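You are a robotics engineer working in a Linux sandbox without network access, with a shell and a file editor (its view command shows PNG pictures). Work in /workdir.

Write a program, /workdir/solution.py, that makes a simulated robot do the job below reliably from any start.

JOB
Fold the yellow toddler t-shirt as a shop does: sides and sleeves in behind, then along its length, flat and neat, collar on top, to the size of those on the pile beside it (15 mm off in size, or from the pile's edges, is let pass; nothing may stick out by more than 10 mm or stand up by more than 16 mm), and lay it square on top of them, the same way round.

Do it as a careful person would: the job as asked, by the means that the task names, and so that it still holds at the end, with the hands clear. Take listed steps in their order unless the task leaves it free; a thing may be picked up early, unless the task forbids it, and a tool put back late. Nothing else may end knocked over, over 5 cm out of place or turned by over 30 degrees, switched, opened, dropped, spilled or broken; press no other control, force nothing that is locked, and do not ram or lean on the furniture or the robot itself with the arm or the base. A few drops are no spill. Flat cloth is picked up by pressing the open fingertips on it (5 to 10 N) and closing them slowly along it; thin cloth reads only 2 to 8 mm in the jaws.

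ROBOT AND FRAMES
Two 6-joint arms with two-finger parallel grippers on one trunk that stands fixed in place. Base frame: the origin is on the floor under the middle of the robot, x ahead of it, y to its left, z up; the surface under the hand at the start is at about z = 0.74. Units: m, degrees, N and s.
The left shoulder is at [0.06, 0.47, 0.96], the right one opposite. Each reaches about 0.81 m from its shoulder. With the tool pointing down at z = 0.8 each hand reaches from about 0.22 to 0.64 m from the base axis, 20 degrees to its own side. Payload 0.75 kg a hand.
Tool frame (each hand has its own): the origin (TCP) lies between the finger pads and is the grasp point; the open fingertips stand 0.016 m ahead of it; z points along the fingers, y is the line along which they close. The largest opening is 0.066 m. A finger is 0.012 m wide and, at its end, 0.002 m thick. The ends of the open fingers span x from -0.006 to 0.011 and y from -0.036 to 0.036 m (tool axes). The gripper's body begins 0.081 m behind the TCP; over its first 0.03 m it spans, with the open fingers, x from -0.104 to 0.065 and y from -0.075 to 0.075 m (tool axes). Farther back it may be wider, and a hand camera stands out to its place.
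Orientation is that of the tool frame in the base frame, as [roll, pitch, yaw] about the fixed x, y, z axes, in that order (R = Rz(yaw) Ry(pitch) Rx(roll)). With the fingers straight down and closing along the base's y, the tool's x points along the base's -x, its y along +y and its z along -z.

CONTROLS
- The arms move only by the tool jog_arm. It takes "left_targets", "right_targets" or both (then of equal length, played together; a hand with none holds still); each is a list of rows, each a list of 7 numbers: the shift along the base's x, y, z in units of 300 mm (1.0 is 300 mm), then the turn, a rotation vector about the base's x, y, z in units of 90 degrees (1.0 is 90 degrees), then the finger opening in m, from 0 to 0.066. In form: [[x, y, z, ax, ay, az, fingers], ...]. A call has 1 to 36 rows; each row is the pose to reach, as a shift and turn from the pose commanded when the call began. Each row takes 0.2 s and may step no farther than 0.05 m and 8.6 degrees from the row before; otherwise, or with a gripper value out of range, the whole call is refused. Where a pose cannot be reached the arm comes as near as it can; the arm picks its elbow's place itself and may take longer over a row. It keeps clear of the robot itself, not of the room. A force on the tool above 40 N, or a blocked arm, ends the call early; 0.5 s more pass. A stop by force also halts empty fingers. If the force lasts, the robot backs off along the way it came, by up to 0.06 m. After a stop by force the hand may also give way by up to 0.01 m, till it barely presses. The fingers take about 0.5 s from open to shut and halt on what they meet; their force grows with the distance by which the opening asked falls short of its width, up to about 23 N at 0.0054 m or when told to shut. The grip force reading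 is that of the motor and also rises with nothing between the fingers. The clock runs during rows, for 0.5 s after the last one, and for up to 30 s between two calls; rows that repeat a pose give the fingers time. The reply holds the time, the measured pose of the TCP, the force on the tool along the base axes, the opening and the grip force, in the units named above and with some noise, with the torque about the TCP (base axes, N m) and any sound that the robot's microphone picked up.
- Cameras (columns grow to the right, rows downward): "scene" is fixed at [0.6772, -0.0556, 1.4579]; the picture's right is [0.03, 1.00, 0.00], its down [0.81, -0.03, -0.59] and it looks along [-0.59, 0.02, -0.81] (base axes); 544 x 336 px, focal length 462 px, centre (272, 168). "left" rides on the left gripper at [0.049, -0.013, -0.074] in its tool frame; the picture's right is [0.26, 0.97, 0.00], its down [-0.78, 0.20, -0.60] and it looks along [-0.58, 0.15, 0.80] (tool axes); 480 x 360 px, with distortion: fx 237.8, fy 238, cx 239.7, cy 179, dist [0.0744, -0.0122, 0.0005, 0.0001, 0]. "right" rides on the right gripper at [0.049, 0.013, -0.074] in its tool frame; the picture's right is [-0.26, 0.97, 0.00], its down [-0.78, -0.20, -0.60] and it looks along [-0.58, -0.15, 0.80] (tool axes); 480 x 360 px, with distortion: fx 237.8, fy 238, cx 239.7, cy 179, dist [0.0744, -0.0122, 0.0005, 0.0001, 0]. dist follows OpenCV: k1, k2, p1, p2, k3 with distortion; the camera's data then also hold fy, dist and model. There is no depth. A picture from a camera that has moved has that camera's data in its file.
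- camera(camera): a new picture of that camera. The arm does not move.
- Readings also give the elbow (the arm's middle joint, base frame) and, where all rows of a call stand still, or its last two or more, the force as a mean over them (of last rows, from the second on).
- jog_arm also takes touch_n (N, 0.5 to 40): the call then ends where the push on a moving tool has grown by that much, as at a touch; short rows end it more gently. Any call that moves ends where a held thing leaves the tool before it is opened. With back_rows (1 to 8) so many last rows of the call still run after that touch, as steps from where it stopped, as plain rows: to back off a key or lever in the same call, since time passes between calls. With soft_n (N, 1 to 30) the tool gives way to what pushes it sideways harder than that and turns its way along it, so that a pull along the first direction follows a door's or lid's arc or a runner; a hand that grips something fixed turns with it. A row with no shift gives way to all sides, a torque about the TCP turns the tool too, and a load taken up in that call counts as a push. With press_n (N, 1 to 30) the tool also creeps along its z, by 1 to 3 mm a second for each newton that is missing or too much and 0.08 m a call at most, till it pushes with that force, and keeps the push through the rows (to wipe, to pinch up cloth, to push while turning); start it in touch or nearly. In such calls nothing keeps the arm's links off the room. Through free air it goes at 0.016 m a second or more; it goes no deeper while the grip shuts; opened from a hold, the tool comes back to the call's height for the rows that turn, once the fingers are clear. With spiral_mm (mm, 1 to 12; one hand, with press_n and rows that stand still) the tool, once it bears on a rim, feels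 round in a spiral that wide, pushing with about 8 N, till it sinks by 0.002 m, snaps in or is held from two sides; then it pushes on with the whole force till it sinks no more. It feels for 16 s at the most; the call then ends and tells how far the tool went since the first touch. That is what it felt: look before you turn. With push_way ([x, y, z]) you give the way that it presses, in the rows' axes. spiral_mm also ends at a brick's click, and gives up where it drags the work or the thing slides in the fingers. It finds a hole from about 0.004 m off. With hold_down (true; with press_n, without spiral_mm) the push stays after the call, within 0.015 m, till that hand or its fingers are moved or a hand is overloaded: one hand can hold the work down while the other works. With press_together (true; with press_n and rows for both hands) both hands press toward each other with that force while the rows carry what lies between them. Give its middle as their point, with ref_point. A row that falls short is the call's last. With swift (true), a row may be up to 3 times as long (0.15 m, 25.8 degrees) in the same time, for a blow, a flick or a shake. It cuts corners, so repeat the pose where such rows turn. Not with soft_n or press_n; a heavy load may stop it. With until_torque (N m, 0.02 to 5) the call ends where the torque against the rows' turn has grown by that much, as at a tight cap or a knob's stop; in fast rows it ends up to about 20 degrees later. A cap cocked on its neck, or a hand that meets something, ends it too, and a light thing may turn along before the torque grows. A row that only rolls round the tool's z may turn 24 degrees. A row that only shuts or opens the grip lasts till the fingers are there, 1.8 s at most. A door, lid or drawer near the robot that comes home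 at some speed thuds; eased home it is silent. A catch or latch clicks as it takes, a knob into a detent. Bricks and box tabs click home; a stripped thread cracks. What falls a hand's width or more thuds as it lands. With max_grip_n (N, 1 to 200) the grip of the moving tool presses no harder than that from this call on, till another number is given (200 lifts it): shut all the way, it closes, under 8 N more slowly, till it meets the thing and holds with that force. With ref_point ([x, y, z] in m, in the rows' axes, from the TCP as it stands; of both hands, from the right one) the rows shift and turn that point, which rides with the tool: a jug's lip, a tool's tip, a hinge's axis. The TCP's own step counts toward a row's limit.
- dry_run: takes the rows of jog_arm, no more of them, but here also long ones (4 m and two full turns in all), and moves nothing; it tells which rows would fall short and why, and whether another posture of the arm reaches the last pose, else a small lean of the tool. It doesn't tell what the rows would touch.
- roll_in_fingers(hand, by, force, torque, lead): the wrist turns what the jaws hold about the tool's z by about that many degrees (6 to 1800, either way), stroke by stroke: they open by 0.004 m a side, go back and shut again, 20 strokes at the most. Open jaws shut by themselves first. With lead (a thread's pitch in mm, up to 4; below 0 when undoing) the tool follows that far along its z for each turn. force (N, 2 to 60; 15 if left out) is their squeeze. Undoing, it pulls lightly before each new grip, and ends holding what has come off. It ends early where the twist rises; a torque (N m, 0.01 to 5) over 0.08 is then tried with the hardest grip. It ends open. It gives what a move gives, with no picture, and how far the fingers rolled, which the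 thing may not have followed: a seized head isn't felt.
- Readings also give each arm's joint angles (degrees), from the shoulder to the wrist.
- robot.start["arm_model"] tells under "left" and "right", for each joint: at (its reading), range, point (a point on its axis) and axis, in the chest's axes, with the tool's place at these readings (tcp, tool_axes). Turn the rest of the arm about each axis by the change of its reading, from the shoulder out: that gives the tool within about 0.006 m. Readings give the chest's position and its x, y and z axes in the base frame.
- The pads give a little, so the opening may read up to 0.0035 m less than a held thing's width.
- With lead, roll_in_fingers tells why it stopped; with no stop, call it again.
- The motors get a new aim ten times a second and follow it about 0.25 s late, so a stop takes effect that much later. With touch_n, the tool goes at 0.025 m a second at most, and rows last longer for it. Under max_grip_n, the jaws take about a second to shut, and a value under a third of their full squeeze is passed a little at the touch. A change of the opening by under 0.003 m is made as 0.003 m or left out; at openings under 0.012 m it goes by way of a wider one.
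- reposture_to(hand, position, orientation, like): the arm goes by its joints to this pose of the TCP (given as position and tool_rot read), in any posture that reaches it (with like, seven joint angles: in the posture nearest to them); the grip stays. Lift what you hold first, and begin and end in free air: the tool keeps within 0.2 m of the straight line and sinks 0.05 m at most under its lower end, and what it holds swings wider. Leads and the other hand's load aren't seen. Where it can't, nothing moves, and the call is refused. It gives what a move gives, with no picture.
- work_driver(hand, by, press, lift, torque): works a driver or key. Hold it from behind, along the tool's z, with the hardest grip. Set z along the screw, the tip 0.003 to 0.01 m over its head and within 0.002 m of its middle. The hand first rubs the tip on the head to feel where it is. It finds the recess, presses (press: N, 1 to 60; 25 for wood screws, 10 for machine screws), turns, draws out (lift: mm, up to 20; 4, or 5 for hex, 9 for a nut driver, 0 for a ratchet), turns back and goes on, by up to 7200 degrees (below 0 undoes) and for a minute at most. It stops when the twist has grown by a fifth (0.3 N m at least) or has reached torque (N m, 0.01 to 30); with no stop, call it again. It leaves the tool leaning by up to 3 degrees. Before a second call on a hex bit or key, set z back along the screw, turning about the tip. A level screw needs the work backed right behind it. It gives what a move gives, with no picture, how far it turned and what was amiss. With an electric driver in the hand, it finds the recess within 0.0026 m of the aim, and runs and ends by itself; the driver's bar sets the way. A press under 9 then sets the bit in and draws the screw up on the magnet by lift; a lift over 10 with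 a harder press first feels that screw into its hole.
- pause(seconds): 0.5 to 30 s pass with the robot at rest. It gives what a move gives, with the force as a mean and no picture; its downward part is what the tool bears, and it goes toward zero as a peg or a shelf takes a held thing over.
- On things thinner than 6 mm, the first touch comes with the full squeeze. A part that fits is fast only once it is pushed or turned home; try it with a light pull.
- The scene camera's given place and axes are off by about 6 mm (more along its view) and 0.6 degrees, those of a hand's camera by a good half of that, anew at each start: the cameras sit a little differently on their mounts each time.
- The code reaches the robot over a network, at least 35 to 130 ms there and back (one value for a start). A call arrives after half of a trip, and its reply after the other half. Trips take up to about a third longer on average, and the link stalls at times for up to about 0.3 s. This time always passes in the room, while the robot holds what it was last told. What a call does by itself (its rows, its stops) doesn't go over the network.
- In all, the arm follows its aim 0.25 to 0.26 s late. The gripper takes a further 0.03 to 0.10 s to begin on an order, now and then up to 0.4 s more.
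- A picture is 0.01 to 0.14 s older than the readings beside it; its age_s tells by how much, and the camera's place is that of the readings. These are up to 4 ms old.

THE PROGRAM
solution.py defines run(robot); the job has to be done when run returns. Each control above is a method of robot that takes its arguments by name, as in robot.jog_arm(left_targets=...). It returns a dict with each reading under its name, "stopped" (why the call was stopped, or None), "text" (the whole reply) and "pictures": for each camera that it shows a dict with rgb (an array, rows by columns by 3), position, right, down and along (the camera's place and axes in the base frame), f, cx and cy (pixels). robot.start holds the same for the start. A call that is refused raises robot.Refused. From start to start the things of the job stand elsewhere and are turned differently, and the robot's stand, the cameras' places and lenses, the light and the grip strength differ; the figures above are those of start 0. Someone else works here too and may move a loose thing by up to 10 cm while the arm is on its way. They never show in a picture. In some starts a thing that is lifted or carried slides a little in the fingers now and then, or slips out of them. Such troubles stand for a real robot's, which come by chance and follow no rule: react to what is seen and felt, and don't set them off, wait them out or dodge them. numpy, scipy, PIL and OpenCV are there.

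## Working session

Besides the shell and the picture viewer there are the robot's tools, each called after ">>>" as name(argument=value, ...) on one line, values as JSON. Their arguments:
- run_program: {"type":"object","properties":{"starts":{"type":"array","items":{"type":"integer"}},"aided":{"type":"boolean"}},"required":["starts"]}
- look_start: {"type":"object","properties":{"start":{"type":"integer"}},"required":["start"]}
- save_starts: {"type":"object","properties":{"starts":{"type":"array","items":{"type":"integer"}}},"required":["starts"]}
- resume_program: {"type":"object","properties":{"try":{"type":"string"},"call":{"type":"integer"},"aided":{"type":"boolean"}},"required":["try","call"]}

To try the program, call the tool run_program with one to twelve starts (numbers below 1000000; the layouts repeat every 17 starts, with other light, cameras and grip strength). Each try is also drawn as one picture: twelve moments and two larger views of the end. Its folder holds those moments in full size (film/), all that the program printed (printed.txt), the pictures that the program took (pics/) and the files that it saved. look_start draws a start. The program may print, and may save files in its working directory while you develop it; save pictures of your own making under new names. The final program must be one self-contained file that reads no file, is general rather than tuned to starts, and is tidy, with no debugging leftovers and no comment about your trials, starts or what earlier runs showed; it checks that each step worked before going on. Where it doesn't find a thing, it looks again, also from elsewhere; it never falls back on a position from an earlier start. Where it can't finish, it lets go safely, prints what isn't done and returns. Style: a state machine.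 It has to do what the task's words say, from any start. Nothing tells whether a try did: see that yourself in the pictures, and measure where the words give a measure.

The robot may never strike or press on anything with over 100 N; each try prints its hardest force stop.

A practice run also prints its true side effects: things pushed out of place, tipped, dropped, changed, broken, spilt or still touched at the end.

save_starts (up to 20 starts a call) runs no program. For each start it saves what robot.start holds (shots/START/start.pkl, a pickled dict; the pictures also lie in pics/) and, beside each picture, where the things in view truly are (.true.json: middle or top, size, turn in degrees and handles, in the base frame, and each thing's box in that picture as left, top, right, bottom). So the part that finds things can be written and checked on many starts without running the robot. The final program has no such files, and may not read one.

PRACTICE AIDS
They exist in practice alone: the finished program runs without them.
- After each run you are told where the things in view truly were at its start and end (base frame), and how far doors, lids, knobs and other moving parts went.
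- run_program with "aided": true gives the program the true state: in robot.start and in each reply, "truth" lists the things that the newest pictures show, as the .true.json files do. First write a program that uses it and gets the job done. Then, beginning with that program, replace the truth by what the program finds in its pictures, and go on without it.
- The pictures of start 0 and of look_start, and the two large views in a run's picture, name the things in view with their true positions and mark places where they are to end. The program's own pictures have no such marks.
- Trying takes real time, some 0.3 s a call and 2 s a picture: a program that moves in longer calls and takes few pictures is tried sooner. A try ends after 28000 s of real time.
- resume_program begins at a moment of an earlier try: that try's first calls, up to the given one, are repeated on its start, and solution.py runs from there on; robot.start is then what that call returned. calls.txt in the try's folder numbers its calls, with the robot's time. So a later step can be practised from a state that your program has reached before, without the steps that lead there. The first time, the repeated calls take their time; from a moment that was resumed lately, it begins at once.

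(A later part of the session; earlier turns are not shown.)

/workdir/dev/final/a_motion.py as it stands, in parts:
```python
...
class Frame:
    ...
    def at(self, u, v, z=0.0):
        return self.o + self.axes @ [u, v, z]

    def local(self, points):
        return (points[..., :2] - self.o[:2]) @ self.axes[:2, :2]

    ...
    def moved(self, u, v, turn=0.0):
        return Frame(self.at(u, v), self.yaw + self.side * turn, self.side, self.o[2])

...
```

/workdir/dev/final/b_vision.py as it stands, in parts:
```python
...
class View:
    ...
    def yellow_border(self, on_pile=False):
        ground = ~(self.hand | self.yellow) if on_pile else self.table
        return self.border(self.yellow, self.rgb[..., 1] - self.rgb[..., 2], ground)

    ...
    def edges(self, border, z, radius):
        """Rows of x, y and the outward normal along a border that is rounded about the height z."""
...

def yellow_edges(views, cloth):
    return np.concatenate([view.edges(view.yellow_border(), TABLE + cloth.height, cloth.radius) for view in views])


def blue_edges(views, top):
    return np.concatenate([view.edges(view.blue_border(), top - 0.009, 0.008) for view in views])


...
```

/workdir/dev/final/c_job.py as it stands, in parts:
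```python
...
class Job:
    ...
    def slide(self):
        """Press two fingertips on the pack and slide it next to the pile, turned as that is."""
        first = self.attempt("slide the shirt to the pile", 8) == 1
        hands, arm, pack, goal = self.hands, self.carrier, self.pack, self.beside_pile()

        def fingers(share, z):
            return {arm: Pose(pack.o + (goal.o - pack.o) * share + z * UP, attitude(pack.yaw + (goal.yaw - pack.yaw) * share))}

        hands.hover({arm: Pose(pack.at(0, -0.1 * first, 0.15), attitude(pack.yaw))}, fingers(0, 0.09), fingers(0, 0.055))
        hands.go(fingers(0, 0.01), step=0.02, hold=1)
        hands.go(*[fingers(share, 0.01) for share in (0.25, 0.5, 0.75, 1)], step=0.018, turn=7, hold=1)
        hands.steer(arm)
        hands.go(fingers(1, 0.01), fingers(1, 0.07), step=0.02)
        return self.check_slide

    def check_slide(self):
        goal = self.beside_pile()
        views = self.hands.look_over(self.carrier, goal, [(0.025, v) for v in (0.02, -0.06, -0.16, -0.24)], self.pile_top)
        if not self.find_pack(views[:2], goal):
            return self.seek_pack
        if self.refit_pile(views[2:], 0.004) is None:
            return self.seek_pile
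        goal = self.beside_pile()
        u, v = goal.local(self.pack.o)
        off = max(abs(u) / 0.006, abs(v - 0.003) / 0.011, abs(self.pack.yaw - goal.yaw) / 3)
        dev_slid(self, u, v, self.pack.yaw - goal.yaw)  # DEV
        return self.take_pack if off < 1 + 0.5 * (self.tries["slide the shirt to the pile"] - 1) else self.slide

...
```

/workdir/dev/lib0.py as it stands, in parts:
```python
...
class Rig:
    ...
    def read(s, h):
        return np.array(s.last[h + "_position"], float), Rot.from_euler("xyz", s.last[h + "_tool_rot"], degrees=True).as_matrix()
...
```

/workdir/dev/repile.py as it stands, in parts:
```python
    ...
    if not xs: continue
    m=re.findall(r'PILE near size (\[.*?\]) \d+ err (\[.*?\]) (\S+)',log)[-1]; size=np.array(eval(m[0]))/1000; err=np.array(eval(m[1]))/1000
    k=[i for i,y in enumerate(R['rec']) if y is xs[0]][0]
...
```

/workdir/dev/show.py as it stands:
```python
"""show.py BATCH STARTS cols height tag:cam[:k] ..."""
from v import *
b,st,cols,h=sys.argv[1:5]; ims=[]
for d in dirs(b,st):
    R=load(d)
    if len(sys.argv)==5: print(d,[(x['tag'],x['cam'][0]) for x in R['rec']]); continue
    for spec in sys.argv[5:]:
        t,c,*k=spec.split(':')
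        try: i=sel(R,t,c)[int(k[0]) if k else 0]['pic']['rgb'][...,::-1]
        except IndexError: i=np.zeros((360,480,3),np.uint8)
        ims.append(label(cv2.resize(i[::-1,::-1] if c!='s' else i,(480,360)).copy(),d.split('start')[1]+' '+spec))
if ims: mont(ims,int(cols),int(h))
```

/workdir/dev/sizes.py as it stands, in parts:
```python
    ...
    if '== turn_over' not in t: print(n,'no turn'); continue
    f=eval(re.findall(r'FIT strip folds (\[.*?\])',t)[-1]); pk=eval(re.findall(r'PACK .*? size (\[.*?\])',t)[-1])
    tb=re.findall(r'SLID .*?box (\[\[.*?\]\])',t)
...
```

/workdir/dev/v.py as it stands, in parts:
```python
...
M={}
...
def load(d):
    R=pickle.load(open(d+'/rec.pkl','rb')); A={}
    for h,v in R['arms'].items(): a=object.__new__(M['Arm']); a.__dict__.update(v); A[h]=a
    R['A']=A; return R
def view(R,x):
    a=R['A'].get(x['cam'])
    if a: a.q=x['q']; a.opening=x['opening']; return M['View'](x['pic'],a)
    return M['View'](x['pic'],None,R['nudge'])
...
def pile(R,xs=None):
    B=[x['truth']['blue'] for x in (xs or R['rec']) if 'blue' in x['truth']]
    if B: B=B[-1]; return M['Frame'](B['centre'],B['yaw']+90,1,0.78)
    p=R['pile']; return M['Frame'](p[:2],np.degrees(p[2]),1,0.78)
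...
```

```bash
cd /workdir/dev; cat > land.py <<'E'
import glob,re,sys,numpy as np
rows=[]
for b in sys.argv[1:]:
  for d in sorted(glob.glob(f'/workdir/runs/{b}_*')):
    t=open(d+'/log.txt').read(); n=int(d.split('start')[1])
    if '== turn_over' not in t or n==1898: continue
    i=t.index('== turn_over'); pre,post=t[:i],t[i:]
    T=re.findall(r'TRUE top (\d+) c (\[.*?\]) box (\[\[.*?\]\]) neck (\[.*?\]) own (\[\[.*?\]\]) pile \[(.*?)\] (\S+) mine (\[.*?\])',post)
    P=np.array(T[0][5].split(),float); a=np.radians(float(T[0][6])); V=np.array([-np.sin(a),np.cos(a)])
    S=re.findall(r'SLID (\[.*?\]) (\S+) top (\d+) c (\[.*?\]) box (\[\[.*?\]\]) neck (\[.*?\]) own (\[\[.*?\]\])',pre)[-1]
    tips=[np.array(eval(x)) for x in re.findall(r'r tip=(\[.*?\])',post[:post.index('== inspect')])]
    pin=re.findall(r'r tip=(\[.*?\]).*? o=(\S+) g=(\S+).*\n +PINCH',pre)[-1]
    fin=re.findall(r'o=(\S+) g=(\S+)',post)[1]
    box0=np.array(eval(S[4])); edge=np.sort(box0[:,1])[-2:].mean()+190
    f=lambda k,j:np.array(eval(T[k][j]))
    tv=lambda p:1000*(p[:2]-P)@V
    S2=re.search(r'RESULT seen.*?sides (\[\[.*?\]\])',post); sd=np.array(eval(S2[1]))
    r=dict(n=n,L=n%17,o=float(pin[1])*1000,g=float(pin[2]),o2=float(fin[0])*1000,slid=eval(S[0])[1],c0=eval(S[3])[1],edge=edge,pinv=tv(np.array(eval(pin[0]))),mine=eval(T[0][7])[1],tipheld=tv(tips[1]),tipend=tv(tips[-3]),
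      hc=f(0,1)[1],hl=np.sort(f(0,2)[:,1])[-2:].mean(),c=f(1,1)[1],left=np.sort(f(1,2)[:,1])[-2:].mean(),right=np.sort(f(1,2)[:,1])[:2].mean(),hem=f(1,4)[:2,1].mean(),neck=f(1,3)[1],seenl=sd[0].mean(),seenr=-sd[1].mean())
    rows.append(r)
K=list(rows[0]); print(' '.join(f'{k:>6}' for k in K))
for r in sorted(rows,key=lambda r:r['c']): print(' '.join(f'{r[k]:6.1f}' if k in('o','o2') else f'{r[k]:6.0f}' for k in K))
A=np.array([[r[k] for k in K] for r in rows],float); print(' '.join(f'{x:6.0f}' for x in A.mean(0))); print(' '.join(f'{x:6.1f}' for x in A.std(0)))
print(' '.join(f'{np.corrcoef(A[:,j],A[:,K.index("c")])[0,1]:6.2f}' for j in range(len(K))))
import pickle; pickle.dump(rows,open('/tmp/land.pkl','wb'))
E
python3 land.py 019 020 021; python3 show.py 021 2303,2447,2286,2358,2395,2323 3 400 turn_over:r
```

```text
     n      L      o      g     o2   slid     c0   edge   pinv   mine tipheld tipend     hc     hl      c   left  right    hem   neck  seenl  seenr
  2242     15    7.7     12    7.2     -2     -1    270    248     -2    -35    -62      0     70    -11     70    -82     -4      3     72   -102
  2026      3    7.3      8    7.0      1     -1    269    249     -4    -39    -79     30    106     -7     78    -84      0     -6     78    -93
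  2068     11    7.2     15    6.9     -2     -2    274    243     -5    -36    -65      8     84     -6     76    -84      8      1     82    -92
  1878      8    6.5      6    3.7      0     -1    274    256      0    -26    -73     37    113     -2     80    -84      8      3     86    -82
  2144      2    6.9      8    6.6     -1      2    275    249      3    -31    -59     16     84     -2     79    -87      6      3     83    -90
  2105     14    7.2     12    6.7      1      1    276    243     -4    -36    -63     12     86     -1     80    -76      1      5     82    -86
  2395     15    6.7     15    6.3     -5     -5    267    240     -4    -37    -63     13     82     -1     80    -84    -12      8     85    -90
  2002     13    6.8     14    6.5     -4     -3    270    250      3    -33    -60     24    104      1     84    -85     12     11     92    -90
  2205     12    7.1     12    7.1     -6     -8    274    237     -1    -32    -60     23    100      2     92    -86     18     -2     93    -88
  2221     11    6.7     12    6.4     -2      0    277    245     -2    -33    -62     21     96      2     82    -84     14      4     88    -87
  2113      5    7.3     10    6.6     -2     -1    273    249     -1    -35    -64     19    100      3     88    -84     10     12     95    -90
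  1836      0    7.3      8    6.5      4      4    276    254     -2    -40    -67     28    107      4     83    -83      8     10     89    -88
  1928      7    6.7      8    6.7     -1     -1    275    250     -1    -35    -66     29    108      4     88    -78      8      6     90    -84
  1982     10    6.4     11    6.2      2      0    274    250     -2    -40    -68     29    110      4     85    -78      8      7     88    -84
  2126      1    7.4     10    6.5     -1      1    274    249      1    -31    -59     24     94      4     84    -82      0      4     86    -82
  2358     12    8.0      8    7.2     -2     -2    270    246     -4    -34    -65     21     97      4     84    -84     10      4     90    -86
  2167      8    7.1     16    6.3     -1      5    284    257     -1    -29    -58     25    105      5     88    -78     28     10     94    -81
  2404      7    7.3      8    6.8      1      1    274    251      0    -28    -58     23     96      6     90    -72     17     12     92    -78
  2414      0    6.3     14    6.1     -2     -1    276    250     -1    -35    -63     28    110      7     92    -78     12      2     96    -84
  2343     14    7.3      8    6.6      0     -4    268    242     -2    -36    -63     29    104      8     95    -75     20     11     96    -84
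  1859      6    4.8     33    4.4      1     -5    270    247      5    -30    -57     31    103      9     90    -74     22     10     90    -76
  1918     14    6.1     15    5.0      1     -6    270    241     -1    -32    -62     27    105      9     92    -74     12     11     96    -77
  2323     11    8.1      6    7.2      3      3    279    250     -5    -38    -67     30    109     10     98    -72     16      6    100    -86
  2080      6    6.4      7    6.3      7      2    280    265      7    -28    -66     41    116     13     95    -74     25     12     93    -94
  2048      8    6.7     12    6.2     -2      5    278    258      0    -25    -54     35    105     14     92    -68     24     14     96    -72
  2250      6    5.9      6    5.1      1     -4    268    249      5    -27    -55     35    111     14     92    -68     38     30    101    -71
  2372      9    6.7     12    6.1      1      2    280    259      5    -31    -59     37    114     14    103    -75     24     19    105    -80
  1942      4    4.3     33    4.3     -1     -2    272    253      1    -23    -61     45    116     15    104    -74     24     11    106    -79
  1960      5    7.1     10    6.2      3      5    284    255     -1    -27    -65     41    108     17    103    -72      8     15    106    -80
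  2267      6    6.1      8    4.4      4     -3    275    259      5    -32    -60     41    114     18    101    -71     30     18    109    -78
  2286      8    6.3     18    6.1      3      9    284    263     -1    -27    -55     37    108     18    104    -70     28     15    108    -76
  2447     16    4.6     33    4.3      2      2    278    256      4    -23    -56     43    104     19    110    -73     32     21    114    -82
  2185      9    6.3      3    3.0     -2     -1    274    252      5    -29    -56     37    118     24    113    -60     21     22    114    -70
  2022     16    5.8      6    5.0      3      4    282    273      5    -18    -56     48    116     29    107    -56     40     26    112    -68
  2303      8    4.0     27    3.8     -1      5    284    265      3    -27    -54     46    112     34    116    -55     50     31    117    -62
  2149      9      7     13      6      0      0    275    251      0    -31    -62     29    103      8     91    -76     16     11     95    -83
 175.1    4.5    0.9    7.5    1.1    2.7    3.6    4.8    7.6    3.3    5.1    5.2   11.0   11.0    9.8   10.9    7.9   12.9    8.4   10.7    8.1
  0.15   0.01  -0.63   0.24  -0.64   0.37   0.38   0.55   0.67   0.60   0.64   0.58   0.84   0.70   1.00   0.95   0.90   0.83   0.86   0.95   0.83
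```

View /tmp/a.png

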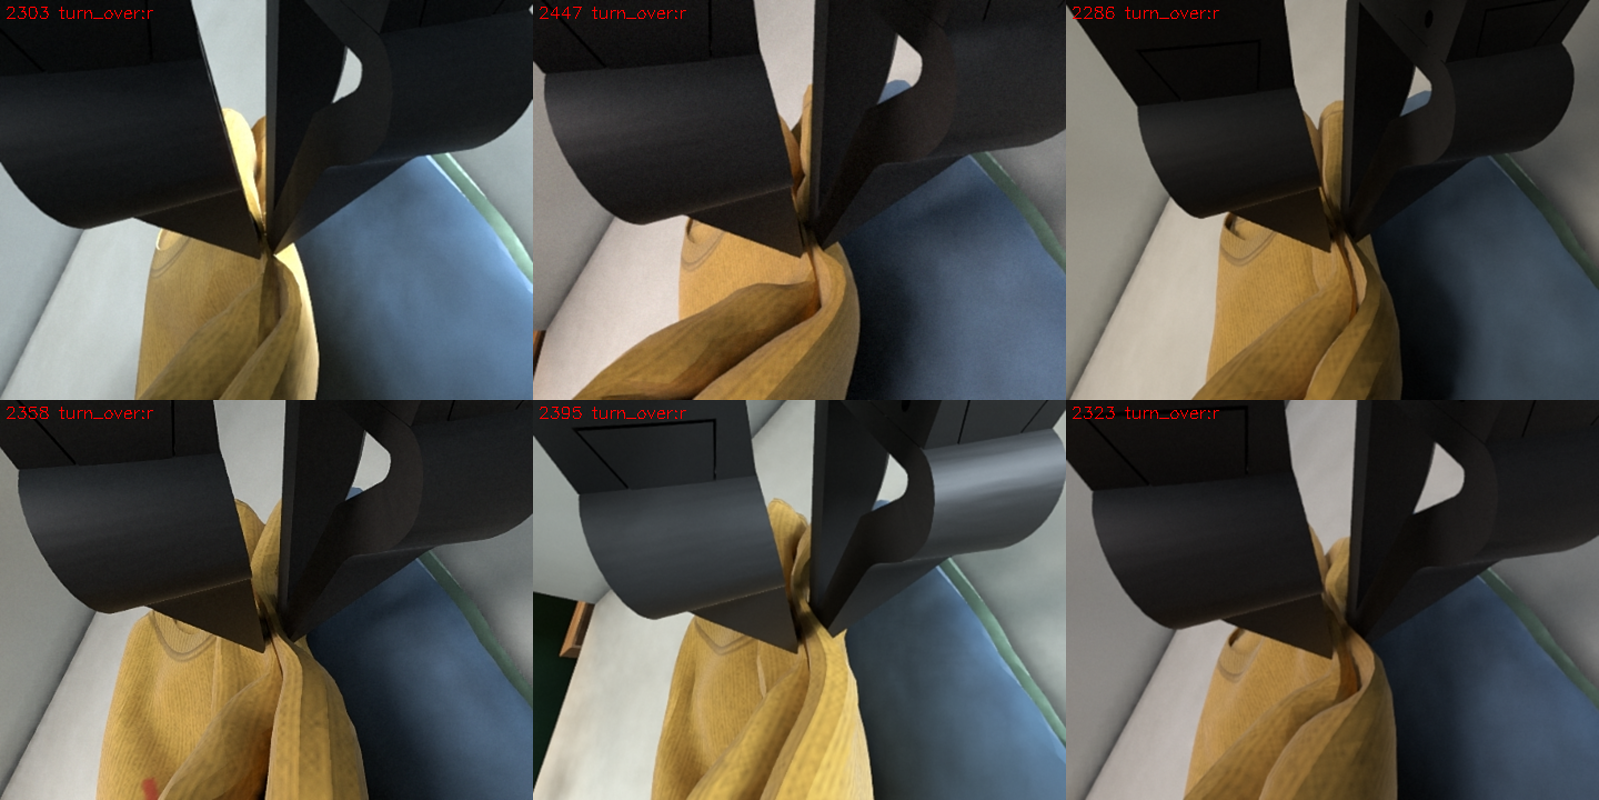

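```bash
cd /workdir/dev; cat > feat.py <<'E'
from v import *
Frame=M['Frame']
rows=pickle.load(open('/tmp/land.pkl','rb')); ims=[]
for r in sorted(rows,key=lambda r:r['c']):
    d=glob.glob(f"/workdir/runs/0[12]*_start{r['n']}")[-1]; R=load(d); t=open(d+'/log.txt').read(); i=t.index('== turn_over')
    held=[x for x in R['rec'] if x['tag']=='turn_over' and x['cam']=='right'][0]; k=[j for j,x in enumerate(R['rec']) if x is held][0]
    hov=[x for x in R['rec'][:k] if x['tag'].startswith('take_pack') and x['cam']=='right'][-1]
    c=[j for j,x in enumerate(R['rec'][:k]) if x['tag']=='check_slide'][-1]
    T=pile(R,R['rec'][:c+1]); m=re.findall(r'PILE near size (\[.*?\]) \d+ err (\[.*?\]) (\S+)',t[:i])[-1]
    P=T.moved(*(np.array(eval(m[1]))/1000),float(m[2]))
    S=re.findall(r'SLID (\[.*?\]) (\S+)',t[:i])[-1]; size=np.array(eval(re.findall(r'PACK .*? size (\[.*?\])',t[:i])[-1]))/1000
    # pack as the program had it
    vs=[view(R,x) for x in R['rec'][c-3:c-1]]; e=M['near'](M['yellow_edges'](vs,M['PACK']),P.at(0,.19),.2); u,v=P.local(e).T; out=e[:,2:]@P.V[:2]
    far=np.median(v[(out>.8)&(abs(u)<.06)&(v>.24)]); nearv=np.median(v[(out<-.8)&(abs(u)<.06)&(v<.14)])
    h=view(R,hov); e=h.edges(h.yellow_border(),.74+.008,.006); u,v=P.local(e).T; out=e[:,2:]@P.V[:2]; s=(out>.7)&(abs(u)<.07)&(v>.24)&(v<.32)
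    r['hov']=1000*(np.median(v[s])-far) if s.sum()>3 else np.nan; r['nh']=s.sum(); r['w']=1000*(far-nearv); r['far']=1000*far; r['near']=1000*nearv
    w=view(R,held); e=M['blue_edges']([w],.78); u,v=P.local(e).T; out=e[:,2:]@P.V[:2]; s=(out<-.8)&(abs(u)<.07)&(abs(v+.086)<.03)
    r['pe']=1000*(np.median(v[s])+eval(m[0])[1]/2000) if s.sum()>5 else np.nan
    e=w.edges(w.yellow_border(True),.78+.015,.008); u,v=P.local(e).T; out=e[:,2:]@P.V[:2]; s=(out>.7)&(u>-.03)&(u<.07)&(v>.05)&(v<.25)
    r['trail']=1000*np.median(v[s]) if s.sum()>5 else np.nan
    pe=re.findall(r"PINCH \[\('right', \S+ (\[.*?\])",t[:i])[-1]; r['perr']=np.array(eval(pe))@P.V
    r['cam']=P.local(w.c)*1000
    print(r['n'],f"c {r['c']:3.0f} left {r['left']:4.0f} mine {r['mine']:2d} pe {r['pe']:5.1f} hov {r['hov']:5.1f} ({r['nh']}) far {r['far']:.0f} true {r['edge']:.0f} w {r['w']:.0f} pinv {r['pinv']-r['mine']-r['far']:.0f} perr {r['perr']:.0f} o {r['o']:.1f} {r['o2']:.1f} trail {r['trail']:.0f} hl {r['hl']:.0f}")
pickle.dump(rows,open('/tmp/feat.pkl','wb'))
E
python3 feat.py
```

```text
2242 c -11 left   70 mine -2 pe   1.7 hov   0.8 (15) far 274 true 270 w 167 pinv -24 perr -11 o 7.7 7.2 trail 97 hl 70
2026 c  -7 left   78 mine -4 pe   2.8 hov  -0.7 (23) far 277 true 269 w 167 pinv -24 perr -8 o 7.3 7.0 trail 115 hl 106
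2068 c  -6 left   76 mine -5 pe   5.5 hov   4.3 (4) far 277 true 274 w 171 pinv -29 perr -7 o 7.2 6.9 trail 132 hl 84
1878 c  -2 left   80 mine  0 pe  -0.2 hov   nan (0) far 273 true 274 w 161 pinv -17 perr -8 o 6.5 3.7 trail 108 hl 113
2144 c  -2 left   79 mine  3 pe   4.5 hov   1.2 (9) far 276 true 275 w 172 pinv -30 perr -5 o 6.9 6.6 trail 137 hl 84
2105 c  -1 left   80 mine -4 pe   2.2 hov  -0.2 (22) far 276 true 276 w 165 pinv -29 perr -6 o 7.2 6.7 trail nan hl 86
2395 c  -1 left   80 mine -4 pe   4.8 hov  -0.4 (21) far 272 true 267 w 168 pinv -28 perr -6 o 6.7 6.3 trail 114 hl 82
2002 c   1 left   84 mine  3 pe   5.0 hov   0.1 (16) far 274 true 270 w 171 pinv -27 perr -4 o 6.8 6.5 trail 124 hl 104
2205 c   2 left   92 mine -1 pe   1.6 hov   nan (1) far 271 true 274 w 174 pinv -34 perr -4 o 7.1 7.1 trail 120 hl 100
2221 c   2 left   82 mine -2 pe   3.0 hov  -0.9 (13) far 277 true 277 w 173 pinv -30 perr -7 o 6.7 6.4 trail nan hl 96
2113 c   3 left   88 mine -1 pe   3.9 hov   0.7 (8) far 278 true 273 w nan pinv -28 perr -7 o 7.3 6.6 trail 129 hl 100
1836 c   4 left   83 mine -2 pe   4.4 hov   4.3 (13) far 281 true 276 w 170 pinv -25 perr -4 o 7.3 6.5 trail nan hl 107
1928 c   4 left   88 mine -1 pe   4.2 hov   0.6 (15) far 275 true 275 w 169 pinv -24 perr -7 o 6.7 6.7 trail 117 hl 108
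1982 c   4 left   85 mine -2 pe   0.6 hov   1.5 (8) far 280 true 274 w 176 pinv -28 perr -4 o 6.4 6.2 trail 116 hl 110
2126 c   4 left   84 mine  1 pe   1.2 hov   nan (0) far 277 true 274 w nan pinv -28 perr -6 o 7.4 6.5 trail 89 hl 94
2358 c   4 left   84 mine -4 pe   3.0 hov   1.3 (24) far 276 true 270 w 173 pinv -26 perr -9 o 8.0 7.2 trail 146 hl 97
2167 c   5 left   88 mine -1 pe   0.7 hov  -0.4 (15) far 287 true 284 w 178 pinv -29 perr -6 o 7.1 6.3 trail 116 hl 105
2404 c   6 left   90 mine  0 pe   0.3 hov  -1.4 (16) far 276 true 274 w 168 pinv -25 perr -11 o 7.3 6.8 trail 130 hl 96
2414 c   7 left   92 mine -1 pe   4.7 hov   0.3 (10) far 279 true 276 w nan pinv -28 perr -7 o 6.3 6.1 trail 117 hl 110
2343 c   8 left   95 mine -2 pe   2.7 hov  -1.4 (26) far 274 true 268 w 176 pinv -30 perr -5 o 7.3 6.6 trail nan hl 104
1859 c   9 left   90 mine  5 pe   0.6 hov  -1.0 (12) far 274 true 270 w 176 pinv -32 perr -2 o 4.8 4.4 trail nan hl 103
1918 c   9 left   92 mine -1 pe   1.7 hov  -0.3 (28) far 271 true 270 w 167 pinv -29 perr -4 o 6.1 5.0 trail 115 hl 105
2323 c  10 left   98 mine -5 pe   4.3 hov   1.0 (16) far 285 true 279 w 180 pinv -30 perr -6 o 8.1 7.2 trail 106 hl 109
2080 c  13 left   95 mine  7 pe  -2.9 hov  -1.2 (51) far 283 true 280 w 183 pinv -25 perr -10 o 6.4 6.3 trail nan hl 116
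2048 c  14 left   92 mine  0 pe  -0.7 hov  -3.5 (26) far 283 true 278 w 171 pinv -25 perr -10 o 6.7 6.2 trail 126 hl 105
2250 c  14 left   92 mine  5 pe   2.0 hov  -1.1 (43) far 274 true 268 w 175 pinv -30 perr -5 o 5.9 5.1 trail 72 hl 111
2372 c  14 left  103 mine  5 pe   2.8 hov  -2.0 (4) far 285 true 280 w 181 pinv -31 perr -5 o 6.7 6.1 trail 94 hl 114
1942 c  15 left  104 mine  1 pe   0.6 hov   0.0 (15) far 277 true 272 w 170 pinv -25 perr -7 o 4.3 4.3 trail 101 hl 116
1960 c  17 left  103 mine -1 pe   1.9 hov   nan (0) far 281 true 284 w 166 pinv -25 perr -6 o 7.1 6.2 trail 98 hl 108
2267 c  18 left  101 mine  5 pe   0.2 hov  -1.5 (16) far 282 true 275 w 185 pinv -27 perr -8 o 6.1 4.4 trail nan hl 114
2286 c  18 left  104 mine -1 pe   0.7 hov   0.3 (20) far 290 true 284 w 177 pinv -26 perr -9 o 6.3 6.1 trail 89 hl 108
2447 c  19 left  110 mine  4 pe   0.1 hov   1.4 (9) far 279 true 278 w 168 pinv -27 perr -8 o 4.6 4.3 trail 93 hl 104
2185 c  24 left  113 mine  5 pe   1.2 hov  -1.6 (18) far 277 true 274 w 172 pinv -30 perr -5 o 6.3 3.0 trail 96 hl 118
2022 c  29 left  107 mine  5 pe   0.2 hov   0.3 (7) far 284 true 282 w 176 pinv -16 perr -7 o 5.8 5.0 trail 103 hl 116
2303 c  34 left  116 mine  3 pe  -2.3 hov   nan (0) far 288 true 284 w nan pinv -27 perr -8 o 4.0 3.8 trail 85 hl 112
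numpy/_core/fromnumeric.py:3860: RuntimeWarning: Mean of empty slice.
  return _methods._mean(a, axis=axis, dtype=dtype,
numpy/_core/_methods.py:144: RuntimeWarning: invalid value encountered in scalar divide
  ret = ret.dtype.type(ret / rcount)
```

```bash
cd /workdir/dev; cat > reg.py <<'E'
import pickle,numpy as np,itertools
rows=pickle.load(open('/tmp/feat.pkl','rb'))
for r in rows:
    r['tip']=r['tipend']-r['mine']; r['pin']=r['pinv']-r['mine']-r['far']; r['pe']=np.nan_to_num(r['pe']); r['mid']=(r['left']+r['right'])/2; r['seen']=(r['seenl']+r['seenr'])/2
    r['om']=(r['o']+r['o2'])/2
K=['o','o2','g','tip','pin','far','mine','pe','perr','slid']
for y in ('c','left','right'):
  Y=np.array([r[y] for r in rows]); print(y,Y.mean().round(1),Y.std().round(1))
  for n in (1,2,3,4):
    best=[]
    for S in itertools.combinations(K,n):
        X=np.array([[r[k] for k in S] for r in rows],float); X=np.c_[X-X.mean(0),np.ones(len(X))]
        b=np.linalg.lstsq(X,Y,rcond=None)[0]; H=X@np.linalg.pinv(X); loo=((Y-X@b)/(1-np.diag(H)))
        best.append((loo.std().round(1),S,b[:-1].round(2).tolist()))
    for x in sorted(best)[:2]: print('   ',x)
    print('    no mine',sorted(x for x in best if 'mine' not in x[1])[0])
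E
python3 reg.py; python3 -c "
from v import *
R=load('/workdir/runs/021_start2303'); print(R['A']['left'].shoulder, R['A']['left'].camera)"
```

```text
c 8.0 9.8
    (np.float64(8.1), ('o',), [-6.51])
    (np.float64(8.2), ('o2',), [-5.57])
    no mine (np.float64(8.1), ('o',), [-6.51])
    (np.float64(6.1), ('o2', 'far'), [-5.27, 1.08])
    (np.float64(6.4), ('o', 'far'), [-5.75, 0.99])
    no mine (np.float64(6.1), ('o2', 'far'), [-5.27, 1.08])
    (np.float64(5.7), ('o', 'g', 'far'), [-9.18, -0.58, 0.98])
    (np.float64(6.0), ('o2', 'far', 'mine'), [-4.06, 1.02, 0.68])
    no mine (np.float64(5.7), ('o', 'g', 'far'), [-9.18, -0.58, 0.98])
    (np.float64(5.1), ('o', 'g', 'tip', 'far'), [-10.16, -0.78, 0.6, 0.88])
    (np.float64(5.6), ('o2', 'tip', 'far', 'mine'), [-3.98, 0.47, 0.94, 0.79])
    no mine (np.float64(5.1), ('o', 'g', 'tip', 'far'), [-10.16, -0.78, 0.6, 0.88])
left 91.3 10.9
    (np.float64(9.3), ('o',), [-6.88])
    (np.float64(9.4), ('o2',), [-5.94])
    no mine (np.float64(9.3), ('o',), [-6.88])
    (np.float64(7.6), ('o2', 'far'), [-5.63, 1.12])
    (np.float64(7.9), ('o', 'far'), [-6.1, 1.03])
    no mine (np.float64(7.6), ('o2', 'far'), [-5.63, 1.12])
    (np.float64(7.7), ('o2', 'far', 'mine'), [-4.58, 1.07, 0.59])
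    (np.float64(7.7), ('o2', 'tip', 'far'), [-5.71, 0.34, 1.07])
    no mine (np.float64(7.7), ('o2', 'tip', 'far'), [-5.71, 0.34, 1.07])
    (np.float64(7.6), ('o2', 'tip', 'far', 'mine'), [-4.52, 0.39, 1.0, 0.68])
    (np.float64(7.8), ('o', 'g', 'tip', 'far'), [-9.37, -0.57, 0.43, 0.94])
    no mine (np.float64(7.8), ('o', 'g', 'tip', 'far'), [-9.37, -0.57, 0.43, 0.94])
right -76.1 7.9
    (np.float64(6.9), ('o2',), [-4.27])
    (np.float64(6.9), ('pe',), [-2.27])
    no mine (np.float64(6.9), ('o2',), [-4.27])
    (np.float64(5.6), ('o2', 'far'), [-4.05, 0.8])
    (np.float64(6.1), ('o', 'far'), [-4.01, 0.74])
    no mine (np.float64(5.6), ('o2', 'far'), [-4.05, 0.8])
    (np.float64(5.4), ('o', 'g', 'far'), [-7.29, -0.56, 0.72])
    (np.float64(5.4), ('o2', 'tip', 'far'), [-4.15, 0.43, 0.73])
    no mine (np.float64(5.4), ('o', 'g', 'far'), [-7.29, -0.56, 0.72])
    (np.float64(4.7), ('o', 'g', 'tip', 'far'), [-8.36, -0.77, 0.66, 0.62])
    (np.float64(4.9), ('o', 'g', 'tip', 'slid'), [-8.05, -0.73, 1.01, 1.17])
    no mine (np.float64(4.7), ('o', 'g', 'tip', 'far'), [-8.36, -0.77, 0.66, 0.62])
[0.0599 0.4701 0.96  ] (array([ 0.04741133, -0.012021  , -0.07394316]), array([[ 2.56893826e-01, -7.75002196e-01, -5.77388222e-01],
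       [ 9.66439632e-01,  2.06014575e-01,  1.53468019e-01],
       [ 1.23372370e-05, -5.97435847e-01,  8.01916709e-01]]))
```

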